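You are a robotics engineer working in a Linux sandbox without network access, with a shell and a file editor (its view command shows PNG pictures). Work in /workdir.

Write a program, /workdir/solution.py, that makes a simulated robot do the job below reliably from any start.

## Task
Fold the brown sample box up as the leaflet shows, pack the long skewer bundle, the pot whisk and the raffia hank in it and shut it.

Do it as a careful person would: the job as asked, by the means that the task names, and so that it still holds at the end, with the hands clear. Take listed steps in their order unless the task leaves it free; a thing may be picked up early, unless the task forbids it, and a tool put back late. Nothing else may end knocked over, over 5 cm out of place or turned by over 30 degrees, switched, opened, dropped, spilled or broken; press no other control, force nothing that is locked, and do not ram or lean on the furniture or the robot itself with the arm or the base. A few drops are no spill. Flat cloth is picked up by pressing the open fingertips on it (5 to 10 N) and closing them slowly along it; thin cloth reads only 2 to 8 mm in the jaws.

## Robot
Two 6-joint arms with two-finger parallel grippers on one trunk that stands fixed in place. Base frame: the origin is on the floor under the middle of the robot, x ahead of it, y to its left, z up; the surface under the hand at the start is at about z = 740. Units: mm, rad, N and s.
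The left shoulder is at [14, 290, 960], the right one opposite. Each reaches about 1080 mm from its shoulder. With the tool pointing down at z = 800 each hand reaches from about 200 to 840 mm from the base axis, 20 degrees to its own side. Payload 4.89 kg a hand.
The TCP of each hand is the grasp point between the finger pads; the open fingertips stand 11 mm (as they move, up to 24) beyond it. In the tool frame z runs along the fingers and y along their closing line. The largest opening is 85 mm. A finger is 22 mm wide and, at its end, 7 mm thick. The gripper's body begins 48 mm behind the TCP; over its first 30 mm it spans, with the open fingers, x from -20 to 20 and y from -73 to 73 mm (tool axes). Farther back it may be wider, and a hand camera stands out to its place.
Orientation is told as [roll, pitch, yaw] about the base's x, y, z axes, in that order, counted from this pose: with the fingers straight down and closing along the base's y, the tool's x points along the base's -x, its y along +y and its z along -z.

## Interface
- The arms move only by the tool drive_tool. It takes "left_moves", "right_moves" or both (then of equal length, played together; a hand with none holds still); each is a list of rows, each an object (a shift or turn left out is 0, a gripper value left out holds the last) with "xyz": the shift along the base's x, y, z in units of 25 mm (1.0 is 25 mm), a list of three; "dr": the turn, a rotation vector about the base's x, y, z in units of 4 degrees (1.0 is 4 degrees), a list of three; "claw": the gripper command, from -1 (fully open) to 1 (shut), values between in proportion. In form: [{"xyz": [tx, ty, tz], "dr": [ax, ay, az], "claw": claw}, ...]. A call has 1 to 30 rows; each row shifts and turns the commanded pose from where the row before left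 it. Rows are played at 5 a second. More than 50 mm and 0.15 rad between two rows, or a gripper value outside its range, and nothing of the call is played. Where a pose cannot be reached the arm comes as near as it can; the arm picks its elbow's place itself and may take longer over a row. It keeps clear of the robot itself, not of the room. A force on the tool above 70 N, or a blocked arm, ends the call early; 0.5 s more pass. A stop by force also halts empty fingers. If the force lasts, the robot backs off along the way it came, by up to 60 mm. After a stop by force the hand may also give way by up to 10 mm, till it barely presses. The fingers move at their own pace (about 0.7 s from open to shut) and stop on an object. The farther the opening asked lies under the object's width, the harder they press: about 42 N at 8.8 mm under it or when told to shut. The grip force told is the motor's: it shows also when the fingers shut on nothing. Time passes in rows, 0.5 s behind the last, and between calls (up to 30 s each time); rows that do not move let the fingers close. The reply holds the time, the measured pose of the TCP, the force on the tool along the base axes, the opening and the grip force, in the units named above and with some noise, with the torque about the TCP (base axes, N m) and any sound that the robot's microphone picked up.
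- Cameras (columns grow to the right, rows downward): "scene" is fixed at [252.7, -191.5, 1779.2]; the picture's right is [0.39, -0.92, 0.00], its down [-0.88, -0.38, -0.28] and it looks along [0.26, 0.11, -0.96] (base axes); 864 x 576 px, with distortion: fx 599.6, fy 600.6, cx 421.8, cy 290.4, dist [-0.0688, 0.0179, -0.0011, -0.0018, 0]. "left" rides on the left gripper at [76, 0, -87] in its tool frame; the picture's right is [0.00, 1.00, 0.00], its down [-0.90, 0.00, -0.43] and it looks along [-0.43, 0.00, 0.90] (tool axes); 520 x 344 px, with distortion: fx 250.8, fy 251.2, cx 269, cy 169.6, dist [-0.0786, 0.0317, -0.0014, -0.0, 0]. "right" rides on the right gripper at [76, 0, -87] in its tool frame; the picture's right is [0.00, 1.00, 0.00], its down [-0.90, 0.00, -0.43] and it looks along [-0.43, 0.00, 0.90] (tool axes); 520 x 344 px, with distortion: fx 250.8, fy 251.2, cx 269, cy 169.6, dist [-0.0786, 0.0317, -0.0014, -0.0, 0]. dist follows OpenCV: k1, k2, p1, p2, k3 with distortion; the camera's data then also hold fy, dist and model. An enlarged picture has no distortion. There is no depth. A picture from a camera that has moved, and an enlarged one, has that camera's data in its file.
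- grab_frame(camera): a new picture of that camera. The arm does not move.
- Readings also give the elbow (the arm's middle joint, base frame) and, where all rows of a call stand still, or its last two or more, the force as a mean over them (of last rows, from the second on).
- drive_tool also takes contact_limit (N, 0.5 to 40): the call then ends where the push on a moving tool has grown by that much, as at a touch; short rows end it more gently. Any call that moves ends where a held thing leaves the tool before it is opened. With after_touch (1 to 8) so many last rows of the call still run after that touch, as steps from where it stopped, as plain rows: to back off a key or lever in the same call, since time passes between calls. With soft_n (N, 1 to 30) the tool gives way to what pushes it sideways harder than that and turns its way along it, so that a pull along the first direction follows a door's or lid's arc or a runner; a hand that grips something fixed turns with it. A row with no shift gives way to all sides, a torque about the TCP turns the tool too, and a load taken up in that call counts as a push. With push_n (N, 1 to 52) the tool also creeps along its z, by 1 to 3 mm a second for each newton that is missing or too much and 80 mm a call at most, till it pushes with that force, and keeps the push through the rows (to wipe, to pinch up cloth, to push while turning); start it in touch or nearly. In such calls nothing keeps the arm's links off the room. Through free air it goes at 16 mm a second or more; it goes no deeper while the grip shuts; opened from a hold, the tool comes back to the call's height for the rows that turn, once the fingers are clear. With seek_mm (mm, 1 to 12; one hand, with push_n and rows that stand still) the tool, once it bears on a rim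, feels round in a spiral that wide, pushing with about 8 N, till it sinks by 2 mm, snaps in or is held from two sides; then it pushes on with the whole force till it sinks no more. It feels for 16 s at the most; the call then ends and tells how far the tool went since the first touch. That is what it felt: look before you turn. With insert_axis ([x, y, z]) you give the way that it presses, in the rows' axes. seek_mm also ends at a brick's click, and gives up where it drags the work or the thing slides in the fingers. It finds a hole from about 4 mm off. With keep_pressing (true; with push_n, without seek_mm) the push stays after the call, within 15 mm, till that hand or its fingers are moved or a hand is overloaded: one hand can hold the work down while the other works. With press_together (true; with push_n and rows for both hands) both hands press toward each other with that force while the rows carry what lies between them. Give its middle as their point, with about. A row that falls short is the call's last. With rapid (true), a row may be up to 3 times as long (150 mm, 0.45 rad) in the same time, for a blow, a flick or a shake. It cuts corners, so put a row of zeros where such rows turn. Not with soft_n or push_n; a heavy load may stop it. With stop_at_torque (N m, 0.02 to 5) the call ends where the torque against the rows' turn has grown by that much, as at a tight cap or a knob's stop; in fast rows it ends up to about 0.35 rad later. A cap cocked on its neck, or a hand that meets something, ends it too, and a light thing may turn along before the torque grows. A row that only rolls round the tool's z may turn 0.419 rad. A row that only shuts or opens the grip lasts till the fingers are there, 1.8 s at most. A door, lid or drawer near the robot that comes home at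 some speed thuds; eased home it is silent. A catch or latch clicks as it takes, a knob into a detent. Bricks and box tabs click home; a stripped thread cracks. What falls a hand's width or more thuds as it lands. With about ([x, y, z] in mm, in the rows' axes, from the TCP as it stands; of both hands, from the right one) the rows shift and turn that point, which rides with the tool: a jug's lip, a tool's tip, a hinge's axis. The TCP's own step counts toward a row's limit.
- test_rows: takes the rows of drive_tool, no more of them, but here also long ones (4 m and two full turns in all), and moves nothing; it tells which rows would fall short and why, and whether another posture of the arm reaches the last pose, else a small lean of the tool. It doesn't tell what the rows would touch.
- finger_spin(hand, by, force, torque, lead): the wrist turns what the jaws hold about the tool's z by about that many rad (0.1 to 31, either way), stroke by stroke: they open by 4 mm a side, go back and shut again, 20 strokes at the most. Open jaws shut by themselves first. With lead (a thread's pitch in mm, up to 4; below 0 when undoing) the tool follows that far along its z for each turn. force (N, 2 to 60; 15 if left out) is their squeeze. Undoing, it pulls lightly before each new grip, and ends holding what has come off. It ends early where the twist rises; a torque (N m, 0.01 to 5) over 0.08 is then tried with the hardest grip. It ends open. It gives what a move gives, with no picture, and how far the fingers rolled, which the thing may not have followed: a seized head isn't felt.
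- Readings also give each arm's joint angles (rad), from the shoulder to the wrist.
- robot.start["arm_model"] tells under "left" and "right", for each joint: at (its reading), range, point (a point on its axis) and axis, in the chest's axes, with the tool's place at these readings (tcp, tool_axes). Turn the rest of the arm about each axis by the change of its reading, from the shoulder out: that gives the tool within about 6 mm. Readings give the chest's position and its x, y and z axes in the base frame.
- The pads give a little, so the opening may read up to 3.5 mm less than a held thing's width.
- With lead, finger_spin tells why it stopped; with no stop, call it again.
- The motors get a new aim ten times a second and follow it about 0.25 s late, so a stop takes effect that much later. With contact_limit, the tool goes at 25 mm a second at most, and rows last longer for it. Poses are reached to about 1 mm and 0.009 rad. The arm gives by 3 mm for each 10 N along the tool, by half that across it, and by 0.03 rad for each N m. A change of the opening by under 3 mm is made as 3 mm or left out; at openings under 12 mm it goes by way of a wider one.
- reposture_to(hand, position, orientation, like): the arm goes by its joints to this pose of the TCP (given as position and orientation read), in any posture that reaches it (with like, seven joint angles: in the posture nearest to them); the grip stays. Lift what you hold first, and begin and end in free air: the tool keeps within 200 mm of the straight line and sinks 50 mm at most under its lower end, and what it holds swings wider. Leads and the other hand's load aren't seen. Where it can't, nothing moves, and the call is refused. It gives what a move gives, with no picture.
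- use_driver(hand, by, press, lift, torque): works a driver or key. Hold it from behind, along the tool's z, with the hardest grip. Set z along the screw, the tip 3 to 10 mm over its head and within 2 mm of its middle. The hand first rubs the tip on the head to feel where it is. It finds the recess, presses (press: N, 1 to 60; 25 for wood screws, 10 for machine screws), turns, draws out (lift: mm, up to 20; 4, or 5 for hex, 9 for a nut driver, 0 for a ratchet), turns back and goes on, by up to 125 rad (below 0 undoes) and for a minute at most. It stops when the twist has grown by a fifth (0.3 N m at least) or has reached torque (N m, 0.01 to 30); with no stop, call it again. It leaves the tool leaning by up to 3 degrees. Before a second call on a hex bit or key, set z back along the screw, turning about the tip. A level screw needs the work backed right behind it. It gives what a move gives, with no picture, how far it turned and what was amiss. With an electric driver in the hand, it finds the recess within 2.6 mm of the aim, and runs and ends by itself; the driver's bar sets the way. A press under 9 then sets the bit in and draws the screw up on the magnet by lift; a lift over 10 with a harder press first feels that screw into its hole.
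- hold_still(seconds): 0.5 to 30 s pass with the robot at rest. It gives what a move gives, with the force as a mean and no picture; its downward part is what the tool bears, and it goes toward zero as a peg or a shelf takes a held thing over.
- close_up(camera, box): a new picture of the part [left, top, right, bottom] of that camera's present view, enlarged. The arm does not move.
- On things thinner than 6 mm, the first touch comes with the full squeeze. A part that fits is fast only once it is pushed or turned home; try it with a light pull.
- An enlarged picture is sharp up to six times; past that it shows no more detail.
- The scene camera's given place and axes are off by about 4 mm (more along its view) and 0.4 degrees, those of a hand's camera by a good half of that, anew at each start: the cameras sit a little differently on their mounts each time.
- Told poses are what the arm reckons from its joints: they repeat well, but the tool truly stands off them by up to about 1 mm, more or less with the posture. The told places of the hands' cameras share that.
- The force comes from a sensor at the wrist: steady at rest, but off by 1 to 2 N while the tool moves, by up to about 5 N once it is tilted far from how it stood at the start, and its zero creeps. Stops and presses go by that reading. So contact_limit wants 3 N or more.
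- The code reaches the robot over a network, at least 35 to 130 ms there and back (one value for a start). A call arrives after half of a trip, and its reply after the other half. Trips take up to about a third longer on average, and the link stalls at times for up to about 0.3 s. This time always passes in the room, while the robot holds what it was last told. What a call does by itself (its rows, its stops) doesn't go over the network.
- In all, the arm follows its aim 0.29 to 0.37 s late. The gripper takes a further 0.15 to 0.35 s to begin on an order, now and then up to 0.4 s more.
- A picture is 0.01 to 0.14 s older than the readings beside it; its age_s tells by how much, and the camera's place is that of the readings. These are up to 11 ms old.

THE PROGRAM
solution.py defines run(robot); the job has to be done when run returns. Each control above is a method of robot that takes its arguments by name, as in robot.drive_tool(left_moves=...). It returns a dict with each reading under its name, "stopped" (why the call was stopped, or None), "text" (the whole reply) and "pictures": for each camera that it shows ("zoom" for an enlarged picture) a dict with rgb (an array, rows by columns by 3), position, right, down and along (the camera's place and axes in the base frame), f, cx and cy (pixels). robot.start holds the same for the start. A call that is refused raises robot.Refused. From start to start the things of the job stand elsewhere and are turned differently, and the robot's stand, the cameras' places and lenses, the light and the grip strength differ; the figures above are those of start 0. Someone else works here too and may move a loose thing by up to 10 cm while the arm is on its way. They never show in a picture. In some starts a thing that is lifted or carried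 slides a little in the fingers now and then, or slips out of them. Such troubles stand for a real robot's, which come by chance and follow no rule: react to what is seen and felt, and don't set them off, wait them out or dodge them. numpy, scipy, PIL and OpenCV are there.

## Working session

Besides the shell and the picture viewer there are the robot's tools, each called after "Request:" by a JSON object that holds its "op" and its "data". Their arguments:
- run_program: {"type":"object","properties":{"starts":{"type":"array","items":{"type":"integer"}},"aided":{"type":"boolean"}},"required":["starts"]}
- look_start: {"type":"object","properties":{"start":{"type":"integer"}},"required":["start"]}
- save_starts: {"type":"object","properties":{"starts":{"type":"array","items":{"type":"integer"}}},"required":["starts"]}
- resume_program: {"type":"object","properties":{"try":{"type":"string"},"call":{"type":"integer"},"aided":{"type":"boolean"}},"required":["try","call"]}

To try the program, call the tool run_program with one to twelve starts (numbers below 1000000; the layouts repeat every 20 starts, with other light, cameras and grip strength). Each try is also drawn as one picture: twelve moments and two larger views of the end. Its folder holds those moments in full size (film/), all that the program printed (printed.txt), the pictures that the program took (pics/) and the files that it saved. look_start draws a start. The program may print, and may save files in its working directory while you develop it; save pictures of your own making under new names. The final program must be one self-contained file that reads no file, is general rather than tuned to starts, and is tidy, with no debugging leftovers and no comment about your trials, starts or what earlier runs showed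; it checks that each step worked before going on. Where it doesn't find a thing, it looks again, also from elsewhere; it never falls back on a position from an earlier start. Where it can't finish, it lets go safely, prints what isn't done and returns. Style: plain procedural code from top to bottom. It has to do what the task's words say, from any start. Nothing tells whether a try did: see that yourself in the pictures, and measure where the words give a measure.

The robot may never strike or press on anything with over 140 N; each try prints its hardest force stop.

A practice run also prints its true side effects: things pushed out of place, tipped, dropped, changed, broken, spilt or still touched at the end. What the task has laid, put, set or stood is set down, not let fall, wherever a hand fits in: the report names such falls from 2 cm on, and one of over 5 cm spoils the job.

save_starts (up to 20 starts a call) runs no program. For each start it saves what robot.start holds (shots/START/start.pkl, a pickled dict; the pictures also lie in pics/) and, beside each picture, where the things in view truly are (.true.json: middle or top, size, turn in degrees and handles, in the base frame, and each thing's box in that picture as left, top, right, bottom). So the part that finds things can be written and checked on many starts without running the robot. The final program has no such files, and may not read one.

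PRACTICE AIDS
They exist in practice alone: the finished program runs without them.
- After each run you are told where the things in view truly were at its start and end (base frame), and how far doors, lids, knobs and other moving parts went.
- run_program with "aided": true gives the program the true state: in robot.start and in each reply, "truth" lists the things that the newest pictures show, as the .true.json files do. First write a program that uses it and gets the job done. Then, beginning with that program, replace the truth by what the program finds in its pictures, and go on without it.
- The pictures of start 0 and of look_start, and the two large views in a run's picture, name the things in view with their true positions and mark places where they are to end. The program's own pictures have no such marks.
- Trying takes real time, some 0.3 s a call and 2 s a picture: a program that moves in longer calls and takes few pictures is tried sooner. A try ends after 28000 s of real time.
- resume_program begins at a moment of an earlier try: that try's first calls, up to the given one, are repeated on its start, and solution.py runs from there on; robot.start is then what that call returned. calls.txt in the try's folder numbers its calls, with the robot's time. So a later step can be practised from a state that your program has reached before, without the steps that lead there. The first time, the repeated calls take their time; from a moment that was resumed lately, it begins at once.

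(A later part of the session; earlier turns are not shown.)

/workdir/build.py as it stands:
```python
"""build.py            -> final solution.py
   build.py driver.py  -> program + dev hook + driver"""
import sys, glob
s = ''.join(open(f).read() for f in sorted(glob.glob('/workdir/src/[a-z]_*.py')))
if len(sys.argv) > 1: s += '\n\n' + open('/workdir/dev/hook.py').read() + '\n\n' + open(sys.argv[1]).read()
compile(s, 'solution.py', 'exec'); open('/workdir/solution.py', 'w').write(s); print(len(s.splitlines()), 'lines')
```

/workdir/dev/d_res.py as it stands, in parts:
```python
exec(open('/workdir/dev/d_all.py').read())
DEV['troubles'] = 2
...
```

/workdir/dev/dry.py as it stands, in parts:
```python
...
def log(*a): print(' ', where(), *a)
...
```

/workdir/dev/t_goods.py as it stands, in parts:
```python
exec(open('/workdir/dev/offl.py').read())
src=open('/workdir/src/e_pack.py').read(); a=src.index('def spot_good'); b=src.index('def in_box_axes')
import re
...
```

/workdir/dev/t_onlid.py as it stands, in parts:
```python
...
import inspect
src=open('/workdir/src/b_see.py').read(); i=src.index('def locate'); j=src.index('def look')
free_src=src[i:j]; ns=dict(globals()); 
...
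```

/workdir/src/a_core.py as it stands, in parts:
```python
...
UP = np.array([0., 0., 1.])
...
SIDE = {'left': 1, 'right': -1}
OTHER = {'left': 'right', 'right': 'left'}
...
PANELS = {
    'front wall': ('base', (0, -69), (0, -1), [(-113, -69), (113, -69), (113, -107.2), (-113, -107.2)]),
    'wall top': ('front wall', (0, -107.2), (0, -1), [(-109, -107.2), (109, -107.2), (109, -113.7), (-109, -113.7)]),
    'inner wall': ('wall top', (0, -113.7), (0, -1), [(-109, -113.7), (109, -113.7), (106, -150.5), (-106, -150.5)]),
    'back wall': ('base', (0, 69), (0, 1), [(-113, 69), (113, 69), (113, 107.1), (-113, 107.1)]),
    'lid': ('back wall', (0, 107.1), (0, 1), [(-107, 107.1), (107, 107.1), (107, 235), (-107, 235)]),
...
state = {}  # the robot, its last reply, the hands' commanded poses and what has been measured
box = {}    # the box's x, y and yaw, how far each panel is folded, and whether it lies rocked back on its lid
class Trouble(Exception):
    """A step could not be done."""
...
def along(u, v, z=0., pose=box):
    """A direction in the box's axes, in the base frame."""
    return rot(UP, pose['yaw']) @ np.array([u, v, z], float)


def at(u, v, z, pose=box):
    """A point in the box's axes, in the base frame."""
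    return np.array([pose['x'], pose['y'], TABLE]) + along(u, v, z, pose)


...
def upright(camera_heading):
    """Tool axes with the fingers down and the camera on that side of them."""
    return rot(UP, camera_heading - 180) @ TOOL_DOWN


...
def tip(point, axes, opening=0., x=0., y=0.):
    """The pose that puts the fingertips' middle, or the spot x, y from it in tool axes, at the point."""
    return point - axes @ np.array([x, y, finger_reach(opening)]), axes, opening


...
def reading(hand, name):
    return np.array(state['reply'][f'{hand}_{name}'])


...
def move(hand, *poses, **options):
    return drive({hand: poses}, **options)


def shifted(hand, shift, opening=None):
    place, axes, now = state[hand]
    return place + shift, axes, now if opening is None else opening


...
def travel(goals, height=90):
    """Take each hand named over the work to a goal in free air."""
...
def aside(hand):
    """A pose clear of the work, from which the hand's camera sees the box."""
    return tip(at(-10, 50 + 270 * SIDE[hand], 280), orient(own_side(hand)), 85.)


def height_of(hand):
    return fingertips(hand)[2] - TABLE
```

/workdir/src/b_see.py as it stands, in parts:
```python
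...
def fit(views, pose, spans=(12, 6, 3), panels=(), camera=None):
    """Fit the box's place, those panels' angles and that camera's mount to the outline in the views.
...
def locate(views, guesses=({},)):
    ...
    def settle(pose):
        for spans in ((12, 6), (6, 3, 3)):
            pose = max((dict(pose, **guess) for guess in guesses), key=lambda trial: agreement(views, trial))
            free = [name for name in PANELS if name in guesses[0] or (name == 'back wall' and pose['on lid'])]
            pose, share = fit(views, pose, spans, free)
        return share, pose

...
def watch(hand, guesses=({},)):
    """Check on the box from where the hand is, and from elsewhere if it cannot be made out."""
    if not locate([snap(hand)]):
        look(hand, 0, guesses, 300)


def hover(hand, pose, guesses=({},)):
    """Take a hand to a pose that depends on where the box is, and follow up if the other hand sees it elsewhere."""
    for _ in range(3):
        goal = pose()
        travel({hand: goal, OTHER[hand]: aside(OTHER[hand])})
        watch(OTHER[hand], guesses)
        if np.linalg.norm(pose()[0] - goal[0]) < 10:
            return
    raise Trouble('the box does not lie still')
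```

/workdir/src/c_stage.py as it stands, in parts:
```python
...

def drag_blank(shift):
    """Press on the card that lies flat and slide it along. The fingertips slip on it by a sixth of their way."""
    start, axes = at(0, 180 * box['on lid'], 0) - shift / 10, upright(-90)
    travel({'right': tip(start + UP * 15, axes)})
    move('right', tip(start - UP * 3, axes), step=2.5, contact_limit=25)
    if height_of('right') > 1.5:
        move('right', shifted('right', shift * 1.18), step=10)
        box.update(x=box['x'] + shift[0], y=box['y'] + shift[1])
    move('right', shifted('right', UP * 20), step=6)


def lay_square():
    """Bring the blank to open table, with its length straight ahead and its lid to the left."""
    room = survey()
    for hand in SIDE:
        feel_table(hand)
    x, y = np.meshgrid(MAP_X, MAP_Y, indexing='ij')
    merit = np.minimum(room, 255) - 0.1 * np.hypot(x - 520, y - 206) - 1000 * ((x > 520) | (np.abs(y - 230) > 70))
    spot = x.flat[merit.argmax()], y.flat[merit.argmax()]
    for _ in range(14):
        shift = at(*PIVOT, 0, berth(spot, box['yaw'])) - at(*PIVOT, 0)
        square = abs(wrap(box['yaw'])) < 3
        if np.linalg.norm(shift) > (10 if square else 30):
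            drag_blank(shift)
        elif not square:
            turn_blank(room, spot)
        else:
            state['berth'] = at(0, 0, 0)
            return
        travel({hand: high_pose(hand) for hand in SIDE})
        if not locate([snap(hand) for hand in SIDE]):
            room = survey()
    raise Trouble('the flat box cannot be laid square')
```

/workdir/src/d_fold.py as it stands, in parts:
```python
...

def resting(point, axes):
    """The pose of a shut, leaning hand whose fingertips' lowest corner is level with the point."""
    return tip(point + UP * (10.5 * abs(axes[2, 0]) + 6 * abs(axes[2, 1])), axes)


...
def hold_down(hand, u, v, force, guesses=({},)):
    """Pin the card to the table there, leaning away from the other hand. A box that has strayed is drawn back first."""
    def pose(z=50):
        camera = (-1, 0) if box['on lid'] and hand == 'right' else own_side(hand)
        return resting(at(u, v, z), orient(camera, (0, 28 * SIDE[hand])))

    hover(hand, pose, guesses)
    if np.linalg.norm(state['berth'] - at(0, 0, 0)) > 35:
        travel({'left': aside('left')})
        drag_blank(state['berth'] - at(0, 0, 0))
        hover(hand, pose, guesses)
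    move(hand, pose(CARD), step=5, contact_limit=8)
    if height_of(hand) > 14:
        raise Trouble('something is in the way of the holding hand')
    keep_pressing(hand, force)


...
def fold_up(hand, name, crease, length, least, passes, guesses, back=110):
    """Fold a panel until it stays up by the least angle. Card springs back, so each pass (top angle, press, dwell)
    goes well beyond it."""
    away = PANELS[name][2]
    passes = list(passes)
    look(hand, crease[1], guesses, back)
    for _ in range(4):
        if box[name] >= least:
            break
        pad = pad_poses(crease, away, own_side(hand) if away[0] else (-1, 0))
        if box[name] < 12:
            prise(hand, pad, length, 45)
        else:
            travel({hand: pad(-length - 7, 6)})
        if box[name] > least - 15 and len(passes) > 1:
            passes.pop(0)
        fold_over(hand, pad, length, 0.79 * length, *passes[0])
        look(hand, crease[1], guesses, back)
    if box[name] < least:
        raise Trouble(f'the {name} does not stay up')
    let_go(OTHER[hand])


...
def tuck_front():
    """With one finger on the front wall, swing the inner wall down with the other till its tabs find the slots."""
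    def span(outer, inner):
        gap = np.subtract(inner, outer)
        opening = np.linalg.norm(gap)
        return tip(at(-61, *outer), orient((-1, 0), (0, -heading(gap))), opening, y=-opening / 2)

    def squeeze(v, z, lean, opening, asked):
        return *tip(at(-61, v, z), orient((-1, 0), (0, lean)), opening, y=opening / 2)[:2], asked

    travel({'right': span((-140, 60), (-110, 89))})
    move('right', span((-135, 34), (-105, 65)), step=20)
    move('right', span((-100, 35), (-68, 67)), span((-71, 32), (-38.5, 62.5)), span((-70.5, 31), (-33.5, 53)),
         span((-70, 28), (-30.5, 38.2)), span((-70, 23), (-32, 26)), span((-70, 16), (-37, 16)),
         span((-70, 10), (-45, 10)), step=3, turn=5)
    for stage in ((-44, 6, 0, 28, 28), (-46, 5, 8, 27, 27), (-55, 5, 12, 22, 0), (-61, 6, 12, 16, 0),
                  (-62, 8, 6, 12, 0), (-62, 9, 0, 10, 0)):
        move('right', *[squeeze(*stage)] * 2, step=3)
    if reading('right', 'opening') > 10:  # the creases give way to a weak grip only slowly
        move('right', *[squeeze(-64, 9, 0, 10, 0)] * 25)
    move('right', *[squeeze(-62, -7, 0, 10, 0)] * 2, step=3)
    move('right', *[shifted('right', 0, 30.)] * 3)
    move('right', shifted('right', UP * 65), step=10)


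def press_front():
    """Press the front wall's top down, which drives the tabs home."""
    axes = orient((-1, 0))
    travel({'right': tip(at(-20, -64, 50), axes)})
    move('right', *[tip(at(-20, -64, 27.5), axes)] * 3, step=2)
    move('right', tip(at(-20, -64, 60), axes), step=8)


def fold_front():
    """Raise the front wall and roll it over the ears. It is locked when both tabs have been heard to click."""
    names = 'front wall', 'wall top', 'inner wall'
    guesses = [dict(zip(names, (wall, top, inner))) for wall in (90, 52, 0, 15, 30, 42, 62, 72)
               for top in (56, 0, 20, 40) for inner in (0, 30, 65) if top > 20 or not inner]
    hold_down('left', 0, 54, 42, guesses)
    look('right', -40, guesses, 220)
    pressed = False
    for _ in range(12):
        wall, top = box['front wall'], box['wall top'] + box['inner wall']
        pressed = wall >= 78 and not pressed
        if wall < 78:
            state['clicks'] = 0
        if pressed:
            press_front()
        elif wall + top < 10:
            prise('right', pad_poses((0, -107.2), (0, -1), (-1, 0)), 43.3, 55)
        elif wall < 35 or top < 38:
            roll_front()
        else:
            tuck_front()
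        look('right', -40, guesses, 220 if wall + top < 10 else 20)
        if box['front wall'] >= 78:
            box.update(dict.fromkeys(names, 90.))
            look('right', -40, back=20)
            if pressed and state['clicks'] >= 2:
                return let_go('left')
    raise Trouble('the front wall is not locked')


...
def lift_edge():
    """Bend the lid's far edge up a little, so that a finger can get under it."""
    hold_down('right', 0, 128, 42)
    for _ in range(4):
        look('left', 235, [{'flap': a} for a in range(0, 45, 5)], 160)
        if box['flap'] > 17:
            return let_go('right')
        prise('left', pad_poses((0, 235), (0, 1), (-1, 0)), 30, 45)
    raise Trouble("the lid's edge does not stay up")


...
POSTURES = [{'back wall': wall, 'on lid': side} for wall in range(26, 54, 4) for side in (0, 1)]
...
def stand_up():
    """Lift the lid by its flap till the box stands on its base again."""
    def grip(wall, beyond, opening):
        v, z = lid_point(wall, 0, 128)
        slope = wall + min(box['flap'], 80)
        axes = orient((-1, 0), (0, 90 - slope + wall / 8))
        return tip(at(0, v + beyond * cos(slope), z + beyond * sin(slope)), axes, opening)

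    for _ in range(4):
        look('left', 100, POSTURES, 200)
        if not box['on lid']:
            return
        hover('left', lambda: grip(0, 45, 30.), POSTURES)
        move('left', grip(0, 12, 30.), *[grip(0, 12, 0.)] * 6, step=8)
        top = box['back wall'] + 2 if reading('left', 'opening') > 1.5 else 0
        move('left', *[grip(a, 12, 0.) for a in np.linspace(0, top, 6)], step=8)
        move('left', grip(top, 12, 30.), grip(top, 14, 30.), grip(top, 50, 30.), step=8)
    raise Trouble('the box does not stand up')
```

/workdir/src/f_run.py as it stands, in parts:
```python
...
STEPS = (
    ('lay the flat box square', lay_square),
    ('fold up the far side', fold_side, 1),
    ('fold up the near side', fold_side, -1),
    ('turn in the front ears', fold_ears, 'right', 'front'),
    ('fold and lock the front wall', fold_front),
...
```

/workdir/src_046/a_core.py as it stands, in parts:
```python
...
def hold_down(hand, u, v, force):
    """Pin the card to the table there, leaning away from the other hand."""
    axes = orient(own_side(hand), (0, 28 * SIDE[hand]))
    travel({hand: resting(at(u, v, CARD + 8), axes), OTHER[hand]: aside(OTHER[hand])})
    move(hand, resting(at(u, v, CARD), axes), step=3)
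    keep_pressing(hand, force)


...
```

```bash
cd /workdir; cp -r src src_059; python3 - <<'E'
def sub(f, a, b):
    s = open(f).read(); assert s.count(a) == 1, (f, a, s.count(a)); open(f, 'w').write(s.replace(a, b))
B, C, D, E = ('src/' + n for n in ('b_see.py', 'c_stage.py', 'd_fold.py', 'e_pack.py'))
# back wall is only fitted when it is among the guesses
sub(B, """            free = [name for name in PANELS if name in guesses[0] or (name == 'back wall' and pose['on lid'])]
            pose, share = fit(views, pose, spans, free)
""", """            pose, share = fit(views, pose, spans, [name for name in PANELS if name in guesses[0]])
""")
# hover moves to the folding section and draws a strayed box back
s = open(B).read(); i = s.index('def hover'); open(B, 'w').write(s[:i].rstrip('\n') + '\n')
sub(D, """def resting(point, axes):""", '''def hover(hand, pose, guesses=({},)):
    """Take a hand to a pose that depends on where the box is, and follow up if the other hand sees it elsewhere.

    While the box has a berth, it is drawn back there if it has strayed.
    """
    def strayed():
        return state['berth'] is not None and np.linalg.norm(state['berth'] - at(0, 0, 0)) > 35

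    for _ in range(5):
        if strayed():
            travel({either: aside(either) for either in SIDE})
            drag_box(state['berth'] - at(0, 0, 0))
        goal = pose()
        travel({hand: goal, OTHER[hand]: aside(OTHER[hand])})
        watch(OTHER[hand], guesses)
        if np.linalg.norm(pose()[0] - goal[0]) < 10 and not strayed():
            return
    raise Trouble('the box does not lie still')


def resting(point, axes):''')
sub(D, '''"""Pin the card to the table there, leaning away from the other hand. A box that has strayed is drawn back first."""''',
       '''"""Pin the card to the table there, leaning away from the other hand."""''')
sub(D, """    if np.linalg.norm(state['berth'] - at(0, 0, 0)) > 35:
        travel({'left': aside('left')})
        drag_blank(state['berth'] - at(0, 0, 0))
        hover(hand, pose, guesses)
""", "")
s = open(C).read(); i = s.index('def drag_blank'); j = s.index('def lay_square')
open(C, 'w').write(s[:i] + '''def drag_box(shift):
    """Press on the card that lies flat and slide it along. The fingertips slip on it by a sixth of their way."""
    hand, v = ('left', 180) if box['on lid'] else ('right', 0)
    start, axes = at(0, v, 0) - shift / 10, upright(90 * SIDE[hand])
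    travel({hand: tip(start + UP * 15, axes)})
    move(hand, tip(start - UP * 3, axes), step=2.5, contact_limit=25)
    if height_of(hand) > 1.5:
        move(hand, shifted(hand, shift * 1.18), step=10)
        box.update(x=box['x'] + shift[0], y=box['y'] + shift[1])
    move(hand, shifted(hand, UP * 20), step=6)


''' + s[j:].replace('drag_blank', 'drag_box'))
sub(D, """    hold_down('right', 0, 128, 42)
""", """    state['berth'][1] = min(state['berth'][1], 145)  # farther left, the arms would meet over the lid
    hold_down('right', 0, 128, 42)
""")
sub(E, """    for _ in range(12):
        hover('right', lambda: tip(at(0, 0, 190)""", """    state['berth'] = None
    for _ in range(12):
        hover('right', lambda: tip(at(0, 0, 190)""")
sub(D, "if box[name] < 12:\n            prise", "if box[name] < 55:\n            prise")
s = open(D).read(); i = s.index("    move('right', span((-100, 35)"); j = s.index('def press_front')
open(D, 'w').write(s[:i] + """    move('right', span((-100, 35), (-69, 65)), span((-71, 32), (-41, 60.5)), span((-70.5, 31), (-35, 52.5)),
         span((-70, 28), (-30.5, 38.2)), span((-70, 23), (-32, 26)), span((-70, 16), (-37, 16)),
         span((-70, 10), (-45, 10)), step=3, turn=5)
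    if reading('right', 'opening') < 31:  # any wider, and the wall has slipped edgewise between the fingers
        for stage in ((-44, 6, 0, 28, 28), (-46, 5, 8, 27, 27), (-55, 5, 12, 22, 0), (-61, 6, 12, 16, 0),
                      (-62, 8, 6, 12, 0), (-62, 9, 0, 10, 0)):
            move('right', *[squeeze(*stage)] * 2, step=3)
        if reading('right', 'opening') > 10:  # the creases give way to a weak grip only slowly
            move('right', *[squeeze(-64, 9, 0, 10, 0)] * 25)
        move('right', *[squeeze(-62, -7, 0, 10, 0)] * 2, step=3)
    move('right', *[shifted('right', 0, float(reading('right', 'opening')) + 20)] * 3)
    move('right', shifted('right', UP * 65), step=10)


""" + s[j:])
sub(D, "hover('left', lambda: grip(0, 45, 30.), POSTURES)\n        move('left', grip(0, 12, 30.),", "hover('left', lambda: grip(0, 45, 40.), POSTURES)\n        move('left', grip(0, 12, 40.),")
E
sed -i 's/drag_blank/drag_box/g' dev/*.py
cat > dev/d_shove.py <<'E'
exec(open('/workdir/dev/d_all.py').read())
_att2 = attempt
def attempt(what, *a):
    r = _att2(what, *a); k = [s[0] for s in STEPS].index(what)
    h = DEV.setdefault('hash', int(abs(state['robot'].start['left_position'][0]) * 10) + int(abs(state['robot'].start['right_position'][1]) * 10))
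    if r and h % 3 and k == 7 + h // 3 % 4:
        shift = np.array([(-70, 60, 0), (-85, 0, 0), (0, 85, 0), (40, -60, 0)][h // 16 % 4], float); old = dict(box)
        log('SHOVE after step', k, shift); travel({h: aside(h) for h in SIDE}); drag_box(shift); box.update(old); travel({h: aside(h) for h in SIDE})
    return r
E
python3 dev/dry.py 470 150 | tail -30; sed -n '/^def tuck_front/,/^def press_front/p' src/d_fold.py
```

```text
fold the far wing {'r hold_down<fold_wing near back ear/coup': 11, 'r let_go<fold_up<fold_wing near back ear/coup': 17}
fold the flap {'r hold_down<fold_flap near back ear/foll': 19, 'r hold_down<fold_flap near back ear/coup': 13, 'r hold_down<fold_flap base/coup': 22, 'r let_go<fold_up<fold_flap near back ear/foll': 16}
time 674 (reach limit 817)
def tuck_front():
    """With one finger on the front wall, swing the inner wall down with the other till its tabs find the slots."""
    def span(outer, inner):
        gap = np.subtract(inner, outer)
        opening = np.linalg.norm(gap)
        return tip(at(-61, *outer), orient((-1, 0), (0, -heading(gap))), opening, y=-opening / 2)

    def squeeze(v, z, lean, opening, asked):
        return *tip(at(-61, v, z), orient((-1, 0), (0, lean)), opening, y=opening / 2)[:2], asked

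    travel({'right': span((-140, 60), (-110, 89))})
    move('right', span((-135, 34), (-105, 65)), step=20)
    move('right', span((-100, 35), (-69, 65)), span((-71, 32), (-41, 60.5)), span((-70.5, 31), (-35, 52.5)),
         span((-70, 28), (-30.5, 38.2)), span((-70, 23), (-32, 26)), span((-70, 16), (-37, 16)),
         span((-70, 10), (-45, 10)), step=3, turn=5)
    if reading('right', 'opening') < 31:  # any wider, and the wall has slipped edgewise between the fingers
        for stage in ((-44, 6, 0, 28, 28), (-46, 5, 8, 27, 27), (-55, 5, 12, 22, 0), (-61, 6, 12, 16, 0),
                      (-62, 8, 6, 12, 0), (-62, 9, 0, 10, 0)):
            move('right', *[squeeze(*stage)] * 2, step=3)
        if reading('right', 'opening') > 10:  # the creases give way to a weak grip only slowly
            move('right', *[squeeze(-64, 9, 0, 10, 0)] * 25)
        move('right', *[squeeze(-62, -7, 0, 10, 0)] * 2, step=3)
    move('right', *[shifted('right', 0, float(reading('right', 'opening')) + 20)] * 3)
    move('right', shifted('right', UP * 65), step=10)


def press_front():
```

```bash
cd /workdir; python3 build.py dev/d_shove.py
```

```text
1333 lines
```

Request:
{"op": "run_program", "data": {"starts": [163,164,165,172,175,179,160,166,167,168,169,170], "aided": true}}

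```text
start 163: the program ran to its end; ended at 1121 s after 467 calls; force stops 0; side effects: none; picture: runs/063_start163/film.png
truly, at the start (base frame, mm): brown sample box middle [473.0, 103.0, 741.0], turned -116.0 degrees; long skewer bundle middle [494.0, -312.0, 755.0], turned -49.0 degrees; brown sample box inside top [474.0, 102.0, 743.0], turned -116.0 degrees; pot whisk middle [541.0, -274.0, 753.0], turned -49.0 degrees; raffia hank middle [585.0, -234.0, 753.0], turned -49.0 degrees; brown sample box left back ear middle [608.0, 182.0, 741.0], turned to 0.0 degrees (shut 90.0, open 0.0); goods tray middle [540.0, -273.0, 746.0], turned -49.0 degrees; brown sample box left lid wing middle [682.0, 136.0, 741.0], turned to 0.0 degrees (shut 90.0, open 0.0); brown sample box left side middle [530.0, 221.0, 741.0], turned to 0.0 degrees (shut 90.0, open 0.0); brown sample box back wall middle [552.0, 65.0, 741.0], turned to -0.0 degrees (shut 90.0, open 0.0); brown sample box lid middle [627.0, 28.0, 741.0], turned to 0.0 degrees (shut 90.0, open 0.0); leaflet middle [910.0, 62.0, 873.0], turned -94.0 degrees; brown sample box lid flap middle [698.0, -6.0, 741.0], turned to 0.0 degrees (shut 90.0, open 0.0); brown sample box left front ear middle [449.0, 259.0, 741.0], turned to 0.0 degrees (shut 90.0, open 0.0); pink t-shirt middle [867.0, 401.0, 772.0], its own corners (two of the hem, then the upper outer ends) [[946.0, 405.0, 741.0], [874.0, 397.0, 741.0], [818.0, 499.0, 741.0], [922.0, 324.0, 741.0]], the middle of its top edge [783.0, 423.0, 745.0], 21% lying open; napkin middle [845.0, -300.0, 767.0], its own corners [[844.0, -337.0, 740.0], [894.0, -298.0, 741.0], [812.0, -174.0, 749.0], [744.0, -282.0, 740.0]], 22% lying open
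truly, at the end (base frame, mm): brown sample box middle [518.0, 117.0, 741.0], turned -2.0 degrees; brown sample box inside top [518.0, 119.0, 743.0], turned -2.0 degrees; brown sample box wall top middle [516.0, 51.0, 779.0], turned to 95.0 degrees (shut 90.0, open 0.0); brown sample box lid flap middle [516.0, 60.0, 769.0], turned to 87.0 degrees (shut 90.0, open 0.0); brown sample box front wall middle [516.0, 48.0, 761.0], turned to 89.2 degrees (shut 90.0, open 0.0); brown sample box back wall middle [521.0, 188.0, 761.0], turned to 86.5 degrees (shut 90.0, open 0.0); brown sample box inner wall middle [516.0, 55.0, 760.0], turned to 83.9 degrees (shut 90.0, open 0.0); brown sample box lid middle [518.0, 125.0, 782.0], turned to 91.6 degrees (shut 90.0, open 0.0); goods tray middle [540.0, -273.0, 746.0], turned -49.0 degrees; brown sample box left side middle [407.0, 121.0, 761.0], turned to 90.5 degrees (shut 90.0, open 0.0); brown sample box right side middle [629.0, 113.0, 761.0], turned to 90.1 degrees (shut 90.0, open 0.0); pink t-shirt middle [867.0, 401.0, 772.0], its own corners (two of the hem, then the upper outer ends) [[946.0, 405.0, 741.0], [874.0, 397.0, 741.0], [818.0, 499.0, 741.0], [922.0, 324.0, 741.0]], the middle of its top edge [783.0, 423.0, 745.0], 21% lying open
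truly, parts that move: brown sample box left back ear turns from 90 (shut) to 0 (open) degrees: 0 at the start, -78.9 to 172 on the way, 89.3 at the end; brown sample box left lid wing turns from 90 (shut) to 0 (open) degrees: 0 at the start, 0 to 164 on the way, 94.1 at the end; brown sample box left side turns from 90 (shut) to 0 (open) degrees: 0 at the start, 0 to 161.1 on the way, 90.5 at the end; brown sample box back wall turns from 90 (shut) to 0 (open) degrees: -0 at the start, -0.1 to 91.2 on the way, 86.5 at the end; brown sample box lid turns from 90 (shut) to 0 (open) degrees: 0 at the start, -0.4 to 92.8 on the way, 91.6 at the end; brown sample box lid flap turns from 90 (shut) to 0 (open) degrees: 0 at the start, 0 to 135.5 on the way, 87 at the end; brown sample box left front ear turns from 90 (shut) to 0 (open) degrees: 0 at the start, -78.9 to 172 on the way, 89.5 at the end; brown sample box front wall turns from 90 (shut) to 0 (open) degrees: -0 at the start, -0 to 90.8 on the way, 89.2 at the end
The box is folded, packed and shut.

start 164: the program ran to its end; ended at 910 s after 364 calls; force stops 0; side effects: none; picture: runs/063_start164/film.png
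truly, at the start (base frame, mm): brown sample box middle [397.0, 58.0, 741.0], turned 159.0 degrees; long skewer bundle middle [495.0, -413.0, 755.0], turned 41.0 degrees; brown sample box inside top [397.0, 56.0, 743.0], turned 159.0 degrees; pot whisk middle [456.0, -367.0, 753.0], turned 41.0 degrees; raffia hank middle [416.0, -323.0, 753.0], turned 41.0 degrees; brown sample box left side middle [520.0, 12.0, 741.0], turned to 0.0 degrees (shut 90.0, open 0.0); brown sample box left front ear middle [551.0, 96.0, 741.0], turned to 0.0 degrees (shut 90.0, open 0.0); brown sample box left back ear middle [489.0, -70.0, 741.0], turned to 0.0 degrees (shut 90.0, open 0.0); leaflet middle [795.0, -19.0, 873.0], turned -91.0 degrees; brown sample box front wall middle [428.0, 141.0, 741.0], turned to -0.0 degrees (shut 90.0, open 0.0); brown sample box left lid wing middle [450.0, -147.0, 741.0], turned to 0.0 degrees (shut 90.0, open 0.0); brown sample box wall top middle [436.0, 162.0, 741.0], turned to -0.0 degrees (shut 90.0, open 0.0); brown sample box back wall middle [366.0, -25.0, 741.0], turned to -0.0 degrees (shut 90.0, open 0.0); brown sample box inner wall middle [444.0, 182.0, 741.0], turned to 0.0 degrees (shut 90.0, open 0.0); napkin middle [745.0, -400.0, 767.0], its own corners [[744.0, -437.0, 740.0], [794.0, -398.0, 741.0], [712.0, -274.0, 749.0], [644.0, -382.0, 740.0]], 22% lying open; brown sample box lid middle [337.0, -102.0, 741.0], turned to -0.0 degrees (shut 90.0, open 0.0)
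truly, at the end (base frame, mm): brown sample box inside top [447.0, 133.0, 743.0], turned 0.0 degrees; brown sample box wall top middle [447.0, 65.0, 779.0], turned to 92.8 degrees (shut 90.0, open 0.0); brown sample box front wall middle [447.0, 62.0, 761.0], turned to 89.2 degrees (shut 90.0, open 0.0); brown sample box lid flap middle [447.0, 73.0, 766.0], turned to 86.1 degrees (shut 90.0, open 0.0); brown sample box back wall middle [447.0, 201.0, 761.0], turned to 86.6 degrees (shut 90.0, open 0.0); brown sample box inner wall middle [447.0, 69.0, 761.0], turned to 86.2 degrees (shut 90.0, open 0.0); brown sample box lid middle [447.0, 138.0, 780.0], turned to 92.9 degrees (shut 90.0, open 0.0); brown sample box left lid wing middle [341.0, 136.0, 766.0], turned to 93.7 degrees (shut 90.0, open 0.0); brown sample box left side middle [335.0, 131.0, 761.0], turned to 90.3 degrees (shut 90.0, open 0.0); brown sample box right side middle [558.0, 131.0, 761.0], turned to 91.6 degrees (shut 90.0, open 0.0); goods tray middle [455.0, -368.0, 746.0], turned 41.0 degrees; leaflet middle [795.0, -19.0, 873.0], turned -91.0 degrees; pink t-shirt middle [767.0, 301.0, 772.0], its own corners (two of the hem, then the upper outer ends) [[846.0, 305.0, 741.0], [774.0, 297.0, 741.0], [718.0, 399.0, 741.0], [822.0, 224.0, 741.0]], the middle of its top edge [683.0, 323.0, 745.0], 21% lying open; top frame middle [350.0, 670.0, 745.0], turned -90.0 degrees
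truly, parts that move: brown sample box left side turns from 90 (shut) to 0 (open) degrees: 0 at the start, 0 to 161.3 on the way, 90.3 at the end; brown sample box left front ear turns from 90 (shut) to 0 (open) degrees: 0 at the start, -78.9 to 172 on the way, 89.5 at the end; brown sample box left back ear turns from 90 (shut) to 0 (open) degrees: 0 at the start, -78.9 to 172 on the way, 89.3 at the end; brown sample box front wall turns from 90 (shut) to 0 (open) degrees: -0 at the start, -0 to 90.8 on the way, 89.2 at the end; brown sample box left lid wing turns from 90 (shut) to 0 (open) degrees: 0 at the start, 0 to 163.5 on the way, 93.7 at the end; brown sample box wall top turns from 90 (shut) to 0 (open) degrees: -0 at the start, -0 to 98.7 on the way, 92.8 at the end; brown sample box back wall turns from 90 (shut) to 0 (open) degrees: -0 at the start, -0.1 to 90.9 on the way, 86.6 at the end; brown sample box inner wall turns from 90 (shut) to 0 (open) degrees: 0 at the start, 0 to 109.6 on the way, 86.2 at the end
The box is folded, packed and shut.

start 165: the program ran to its end; ended at 895 s after 348 calls; force stops 0; side effects: none; picture: runs/063_start165/film.png
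truly, at the start (base frame, mm): brown sample box middle [384.0, 174.0, 741.0], turned 4.0 degrees; long skewer bundle middle [452.0, -331.0, 755.0], turned -16.0 degrees; brown sample box inside top [384.0, 175.0, 743.0], turned 4.0 degrees; pot whisk middle [470.0, -274.0, 753.0], turned -16.0 degrees; raffia hank middle [486.0, -216.0, 753.0], turned -16.0 degrees; napkin middle [745.0, -300.0, 767.0], its own corners [[744.0, -337.0, 740.0], [794.0, -298.0, 741.0], [712.0, -173.0, 749.0], [644.0, -282.0, 740.0]], 22% lying open; leaflet middle [767.0, 44.0, 873.0], turned -91.0 degrees; brown sample box right side middle [514.0, 182.0, 741.0], turned to 0.0 degrees (shut 90.0, open 0.0); brown sample box right front ear middle [519.0, 93.0, 741.0], turned to 0.0 degrees (shut 90.0, open 0.0); brown sample box right back ear middle [508.0, 269.0, 741.0], turned to 0.0 degrees (shut 90.0, open 0.0); goods tray middle [469.0, -273.0, 746.0], turned -16.0 degrees; brown sample box right lid wing middle [494.0, 355.0, 741.0], turned to 0.0 degrees (shut 90.0, open 0.0); brown sample box front wall middle [389.0, 86.0, 741.0], turned to -0.0 degrees (shut 90.0, open 0.0); brown sample box wall top middle [391.0, 63.0, 741.0], turned to -0.0 degrees (shut 90.0, open 0.0); brown sample box back wall middle [378.0, 262.0, 741.0], turned to -0.0 degrees (shut 90.0, open 0.0); pink t-shirt middle [767.0, 401.0, 772.0], its own corners (two of the hem, then the upper outer ends) [[846.0, 406.0, 741.0], [774.0, 397.0, 741.0], [718.0, 499.0, 741.0], [822.0, 324.0, 741.0]], the middle of its top edge [683.0, 423.0, 745.0], 21% lying open
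truly, at the end (base frame, mm): brown sample box middle [469.0, 148.0, 741.0], turned 0.0 degrees; brown sample box inside top [469.0, 150.0, 743.0], turned 0.0 degrees; brown sample box wall top middle [469.0, 82.0, 779.0], turned to 90.9 degrees (shut 90.0, open 0.0); brown sample box front wall middle [469.0, 79.0, 761.0], turned to 89.2 degrees (shut 90.0, open 0.0); brown sample box lid flap middle [469.0, 91.0, 767.0], turned to 86.4 degrees (shut 90.0, open 0.0); brown sample box back wall middle [468.0, 219.0, 761.0], turned to 86.6 degrees (shut 90.0, open 0.0); brown sample box inner wall middle [469.0, 86.0, 761.0], turned to 88.0 degrees (shut 90.0, open 0.0); brown sample box lid middle [469.0, 156.0, 780.0], turned to 92.5 degrees (shut 90.0, open 0.0); goods tray middle [469.0, -273.0, 746.0], turned -16.0 degrees; brown sample box left lid wing middle [362.0, 152.0, 766.0], turned to 93.4 degrees (shut 90.0, open 0.0); brown sample box left side middle [357.0, 148.0, 761.0], turned to 89.5 degrees (shut 90.0, open 0.0); brown sample box right side middle [580.0, 149.0, 761.0], turned to 91.4 degrees (shut 90.0, open 0.0); leaflet middle [767.0, 44.0, 873.0], turned -91.0 degrees; pink t-shirt middle [767.0, 401.0, 772.0], its own corners (two of the hem, then the upper outer ends) [[846.0, 406.0, 741.0], [774.0, 397.0, 741.0], [718.0, 499.0, 741.0], [822.0, 324.0, 741.0]], the middle of its top edge [683.0, 423.0, 745.0], 21% lying open
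truly, parts that move: brown sample box right side turns from 90 (shut) to 0 (open) degrees: 0 at the start, 0 to 160.9 on the way, 91.4 at the end; brown sample box right front ear turns from 90 (shut) to 0 (open) degrees: 0 at the start, -78.9 to 172 on the way, 89.5 at the end; brown sample box right back ear turns from 90 (shut) to 0 (open) degrees: 0 at the start, -78.9 to 172 on the way, 89.3 at the end; brown sample box right lid wing turns from 90 (shut) to 0 (open) degrees: 0 at the start, 0 to 168.9 on the way, 97.4 at the end; brown sample box front wall turns from 90 (shut) to 0 (open) degrees: -0 at the start, -0 to 90.9 on the way, 89.2 at the end; brown sample box wall top turns from 90 (shut) to 0 (open) degrees: -0 at the start, -0 to 98.3 on the way, 90.9 at the end; brown sample box back wall turns from 90 (shut) to 0 (open) degrees: -0 at the start, -0.1 to 91.2 on the way, 86.6 at the end; brown sample box inner wall turns from 90 (shut) to 0 (open) degrees: 0 at the start, 0 to 110.4 on the way, 88 at the end
The box is folded, packed and shut.

start 172: the program ran to its end; ended at 878 s after 357 calls; force stops 0; side effects: none; picture: runs/063_start172/film.png
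truly, at the start (base frame, mm): brown sample box middle [528.0, 156.0, 741.0], turned 31.0 degrees; long skewer bundle middle [411.0, -103.0, 755.0], turned -104.0 degrees; brown sample box inside top [527.0, 158.0, 743.0], turned 31.0 degrees; pot whisk middle [469.0, -119.0, 753.0], turned -104.0 degrees; raffia hank middle [527.0, -133.0, 753.0], turned -104.0 degrees; brown sample box right side middle [640.0, 224.0, 741.0], turned to 0.0 degrees (shut 90.0, open 0.0); brown sample box back wall middle [482.0, 232.0, 741.0], turned to -0.0 degrees (shut 90.0, open 0.0); brown sample box right back ear middle [594.0, 299.0, 741.0], turned to 0.0 degrees (shut 90.0, open 0.0); brown sample box front wall middle [574.0, 81.0, 741.0], turned to -0.0 degrees (shut 90.0, open 0.0); brown sample box right front ear middle [686.0, 148.0, 741.0], turned to 0.0 degrees (shut 90.0, open 0.0); brown sample box lid middle [439.0, 303.0, 741.0], turned to -0.0 degrees (shut 90.0, open 0.0); brown sample box wall top middle [585.0, 62.0, 741.0], turned to -0.0 degrees (shut 90.0, open 0.0); brown sample box right lid wing middle [541.0, 368.0, 741.0], turned to 0.0 degrees (shut 90.0, open 0.0); brown sample box inner wall middle [597.0, 43.0, 741.0], turned to 0.0 degrees (shut 90.0, open 0.0); brown sample box left side middle [416.0, 89.0, 741.0], turned to 0.0 degrees (shut 90.0, open 0.0); brown sample box left back ear middle [371.0, 164.0, 741.0], turned to 0.0 degrees (shut 90.0, open 0.0)
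truly, at the end (base frame, mm): brown sample box middle [494.0, 148.0, 741.0], turned 0.0 degrees; brown sample box inside top [494.0, 150.0, 743.0], turned 0.0 degrees; goods tray middle [469.0, -118.0, 746.0], turned -104.0 degrees; brown sample box wall top middle [495.0, 82.0, 779.0], turned to 91.2 degrees (shut 90.0, open 0.0); brown sample box front wall middle [495.0, 79.0, 761.0], turned to 89.2 degrees (shut 90.0, open 0.0); brown sample box lid flap middle [495.0, 90.0, 767.0], turned to 86.5 degrees (shut 90.0, open 0.0); brown sample box inner wall middle [495.0, 86.0, 761.0], turned to 87.7 degrees (shut 90.0, open 0.0); brown sample box back wall middle [494.0, 219.0, 761.0], turned to 86.6 degrees (shut 90.0, open 0.0); brown sample box lid middle [494.0, 155.0, 781.0], turned to 92.4 degrees (shut 90.0, open 0.0); brown sample box left lid wing middle [389.0, 152.0, 767.0], turned to 96.1 degrees (shut 90.0, open 0.0); brown sample box left side middle [383.0, 148.0, 761.0], turned to 89.5 degrees (shut 90.0, open 0.0); brown sample box right side middle [606.0, 149.0, 761.0], turned to 90.9 degrees (shut 90.0, open 0.0); leaflet middle [838.0, 45.0, 873.0], turned -92.0 degrees
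truly, parts that move: brown sample box right side turns from 90 (shut) to 0 (open) degrees: 0 at the start, 0 to 160.7 on the way, 90.9 at the end; brown sample box back wall turns from 90 (shut) to 0 (open) degrees: -0 at the start, -0.1 to 91.2 on the way, 86.6 at the end; brown sample box right back ear turns from 90 (shut) to 0 (open) degrees: 0 at the start, -78.9 to 172 on the way, 89.6 at the end; brown sample box front wall turns from 90 (shut) to 0 (open) degrees: -0 at the start, -0 to 90.8 on the way, 89.2 at the end; brown sample box right front ear turns from 90 (shut) to 0 (open) degrees: 0 at the start, -78.9 to 172 on the way, 89.5 at the end; brown sample box lid turns from 90 (shut) to 0 (open) degrees: -0 at the start, -0.2 to 93 on the way, 92.4 at the end; brown sample box wall top turns from 90 (shut) to 0 (open) degrees: -0 at the start, -0 to 98.4 on the way, 91.2 at the end; brown sample box right lid wing turns from 90 (shut) to 0 (open) degrees: 0 at the start, 0 to 164.9 on the way, 94.6 at the end
The box is folded, packed and shut.

start 175: the program ran to its end; ended at 827 s after 282 calls; force stops 0; side effects: none; picture: runs/063_start175/film.png
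truly, at the start (base frame, mm): brown sample box middle [547.0, 204.0, 741.0], turned 63.0 degrees; long skewer bundle middle [583.0, -247.0, 755.0], turned 86.0 degrees; brown sample box inside top [546.0, 205.0, 743.0], turned 63.0 degrees; pot whisk middle [523.0, -241.0, 753.0], turned 86.0 degrees; raffia hank middle [463.0, -239.0, 753.0], turned 86.0 degrees; brown sample box front wall middle [626.0, 165.0, 741.0], turned to -0.0 degrees (shut 90.0, open 0.0); brown sample box wall top middle [646.0, 155.0, 741.0], turned to -0.0 degrees (shut 90.0, open 0.0); brown sample box right front ear middle [686.0, 281.0, 741.0], turned to 0.0 degrees (shut 90.0, open 0.0); brown sample box inner wall middle [666.0, 145.0, 741.0], turned to 0.0 degrees (shut 90.0, open 0.0); brown sample box right side middle [606.0, 321.0, 741.0], turned to 0.0 degrees (shut 90.0, open 0.0); napkin middle [795.0, -300.0, 767.0], its own corners [[794.0, -336.0, 740.0], [844.0, -298.0, 741.0], [762.0, -173.0, 749.0], [694.0, -282.0, 740.0]], 22% lying open; brown sample box back wall middle [469.0, 244.0, 741.0], turned to -0.0 degrees (shut 90.0, open 0.0); brown sample box right back ear middle [528.0, 360.0, 741.0], turned to 0.0 degrees (shut 90.0, open 0.0); leaflet middle [846.0, 54.0, 873.0], turned -85.0 degrees; brown sample box left front ear middle [569.0, 48.0, 741.0], turned to 0.0 degrees (shut 90.0, open 0.0); brown sample box left side middle [489.0, 88.0, 741.0], turned to 0.0 degrees (shut 90.0, open 0.0)
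truly, at the end (base frame, mm): brown sample box middle [488.0, 139.0, 741.0], turned 0.0 degrees; long skewer bundle middle [583.0, -247.0, 755.0], turned 86.0 degrees; brown sample box inside top [488.0, 140.0, 743.0], turned 0.0 degrees; pot whisk middle [523.0, -241.0, 753.0], turned 86.0 degrees; raffia hank middle [463.0, -239.0, 753.0], turned 86.0 degrees; brown sample box wall top middle [487.0, 73.0, 779.0], turned to 93.6 degrees (shut 90.0, open 0.0); brown sample box inner wall middle [487.0, 77.0, 761.0], turned to 85.3 degrees (shut 90.0, open 0.0); brown sample box front wall middle [487.0, 69.0, 761.0], turned to 89.2 degrees (shut 90.0, open 0.0); brown sample box lid flap middle [489.0, 389.0, 742.0], turned to -0.0 degrees (shut 90.0, open 0.0); brown sample box left side middle [376.0, 140.0, 761.0], turned to 90.2 degrees (shut 90.0, open 0.0); brown sample box right side middle [599.0, 138.0, 761.0], turned to 89.9 degrees (shut 90.0, open 0.0); brown sample box lid middle [489.0, 310.0, 742.0], turned to -0.0 degrees (shut 90.0, open 0.0); brown sample box left back ear middle [398.0, 202.0, 760.0], turned to 97.5 degrees (shut 90.0, open 0.0); brown sample box right back ear middle [578.0, 204.0, 760.0], turned to 90.6 degrees (shut 90.0, open 0.0); brown sample box back wall middle [488.0, 227.0, 742.0], turned to 0.0 degrees (shut 90.0, open 0.0); brown sample box right lid wing middle [610.0, 312.0, 742.0], turned to 0.2 degrees (shut 90.0, open 0.0)
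truly, parts that move: brown sample box front wall turns from 90 (shut) to 0 (open) degrees: -0 at the start, -0 to 90.9 on the way, 89.2 at the end; brown sample box wall top turns from 90 (shut) to 0 (open) degrees: -0 at the start, -0 to 98.5 on the way, 93.6 at the end; brown sample box right front ear turns from 90 (shut) to 0 (open) degrees: 0 at the start, -78.4 to 172 on the way, 89.5 at the end; brown sample box inner wall turns from 90 (shut) to 0 (open) degrees: 0 at the start, 0 to 109.7 on the way, 85.3 at the end; brown sample box right side turns from 90 (shut) to 0 (open) degrees: 0 at the start, 0 to 160.5 on the way, 89.9 at the end; brown sample box back wall turns from 90 (shut) to 0 (open) degrees: -0 at the start, -0.1 to 1.7 on the way, 0 at the end; brown sample box right back ear turns from 90 (shut) to 0 (open) degrees: 0 at the start, -78.4 to 172 on the way, 90.6 at the end; brown sample box left front ear turns from 90 (shut) to 0 (open) degrees: 0 at the start, -78.9 to 172 on the way, 89.5 at the end
Could not raise the back wall: the back wall does not come up
Could not raise the back wall: the back wall does not come up
Could not raise the back wall: the back wall does not come up

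start 179: the program ran to its end; ended at 980 s after 403 calls; force stops 0; side effects: none; picture: runs/063_start179/film.png
truly, at the start (base frame, mm): brown sample box middle [543.0, 142.0, 741.0], turned -166.0 degrees; long skewer bundle middle [476.0, -301.0, 755.0], turned -102.0 degrees; brown sample box inside top [543.0, 140.0, 743.0], turned -166.0 degrees; pot whisk middle [534.0, -314.0, 753.0], turned -102.0 degrees; raffia hank middle [593.0, -325.0, 753.0], turned -102.0 degrees; goods tray middle [534.0, -313.0, 746.0], turned -102.0 degrees; brown sample box back wall middle [565.0, 56.0, 741.0], turned to -0.0 degrees (shut 90.0, open 0.0); brown sample box lid middle [585.0, -24.0, 741.0], turned to 0.0 degrees (shut 90.0, open 0.0); brown sample box right back ear middle [438.0, 25.0, 741.0], turned to 0.0 degrees (shut 90.0, open 0.0); brown sample box right side middle [416.0, 109.0, 741.0], turned to 0.0 degrees (shut 90.0, open 0.0); brown sample box left back ear middle [691.0, 89.0, 741.0], turned to 0.0 degrees (shut 90.0, open 0.0); brown sample box front wall middle [521.0, 227.0, 741.0], turned to -0.0 degrees (shut 90.0, open 0.0); brown sample box left side middle [669.0, 174.0, 741.0], turned to 0.0 degrees (shut 90.0, open 0.0); brown sample box wall top middle [515.0, 249.0, 741.0], turned to -0.0 degrees (shut 90.0, open 0.0); brown sample box right lid wing middle [469.0, -57.0, 741.0], turned to 0.0 degrees (shut 90.0, open 0.0); brown sample box left lid wing middle [703.0, 3.0, 741.0], turned to 0.0 degrees (shut 90.0, open 0.0)
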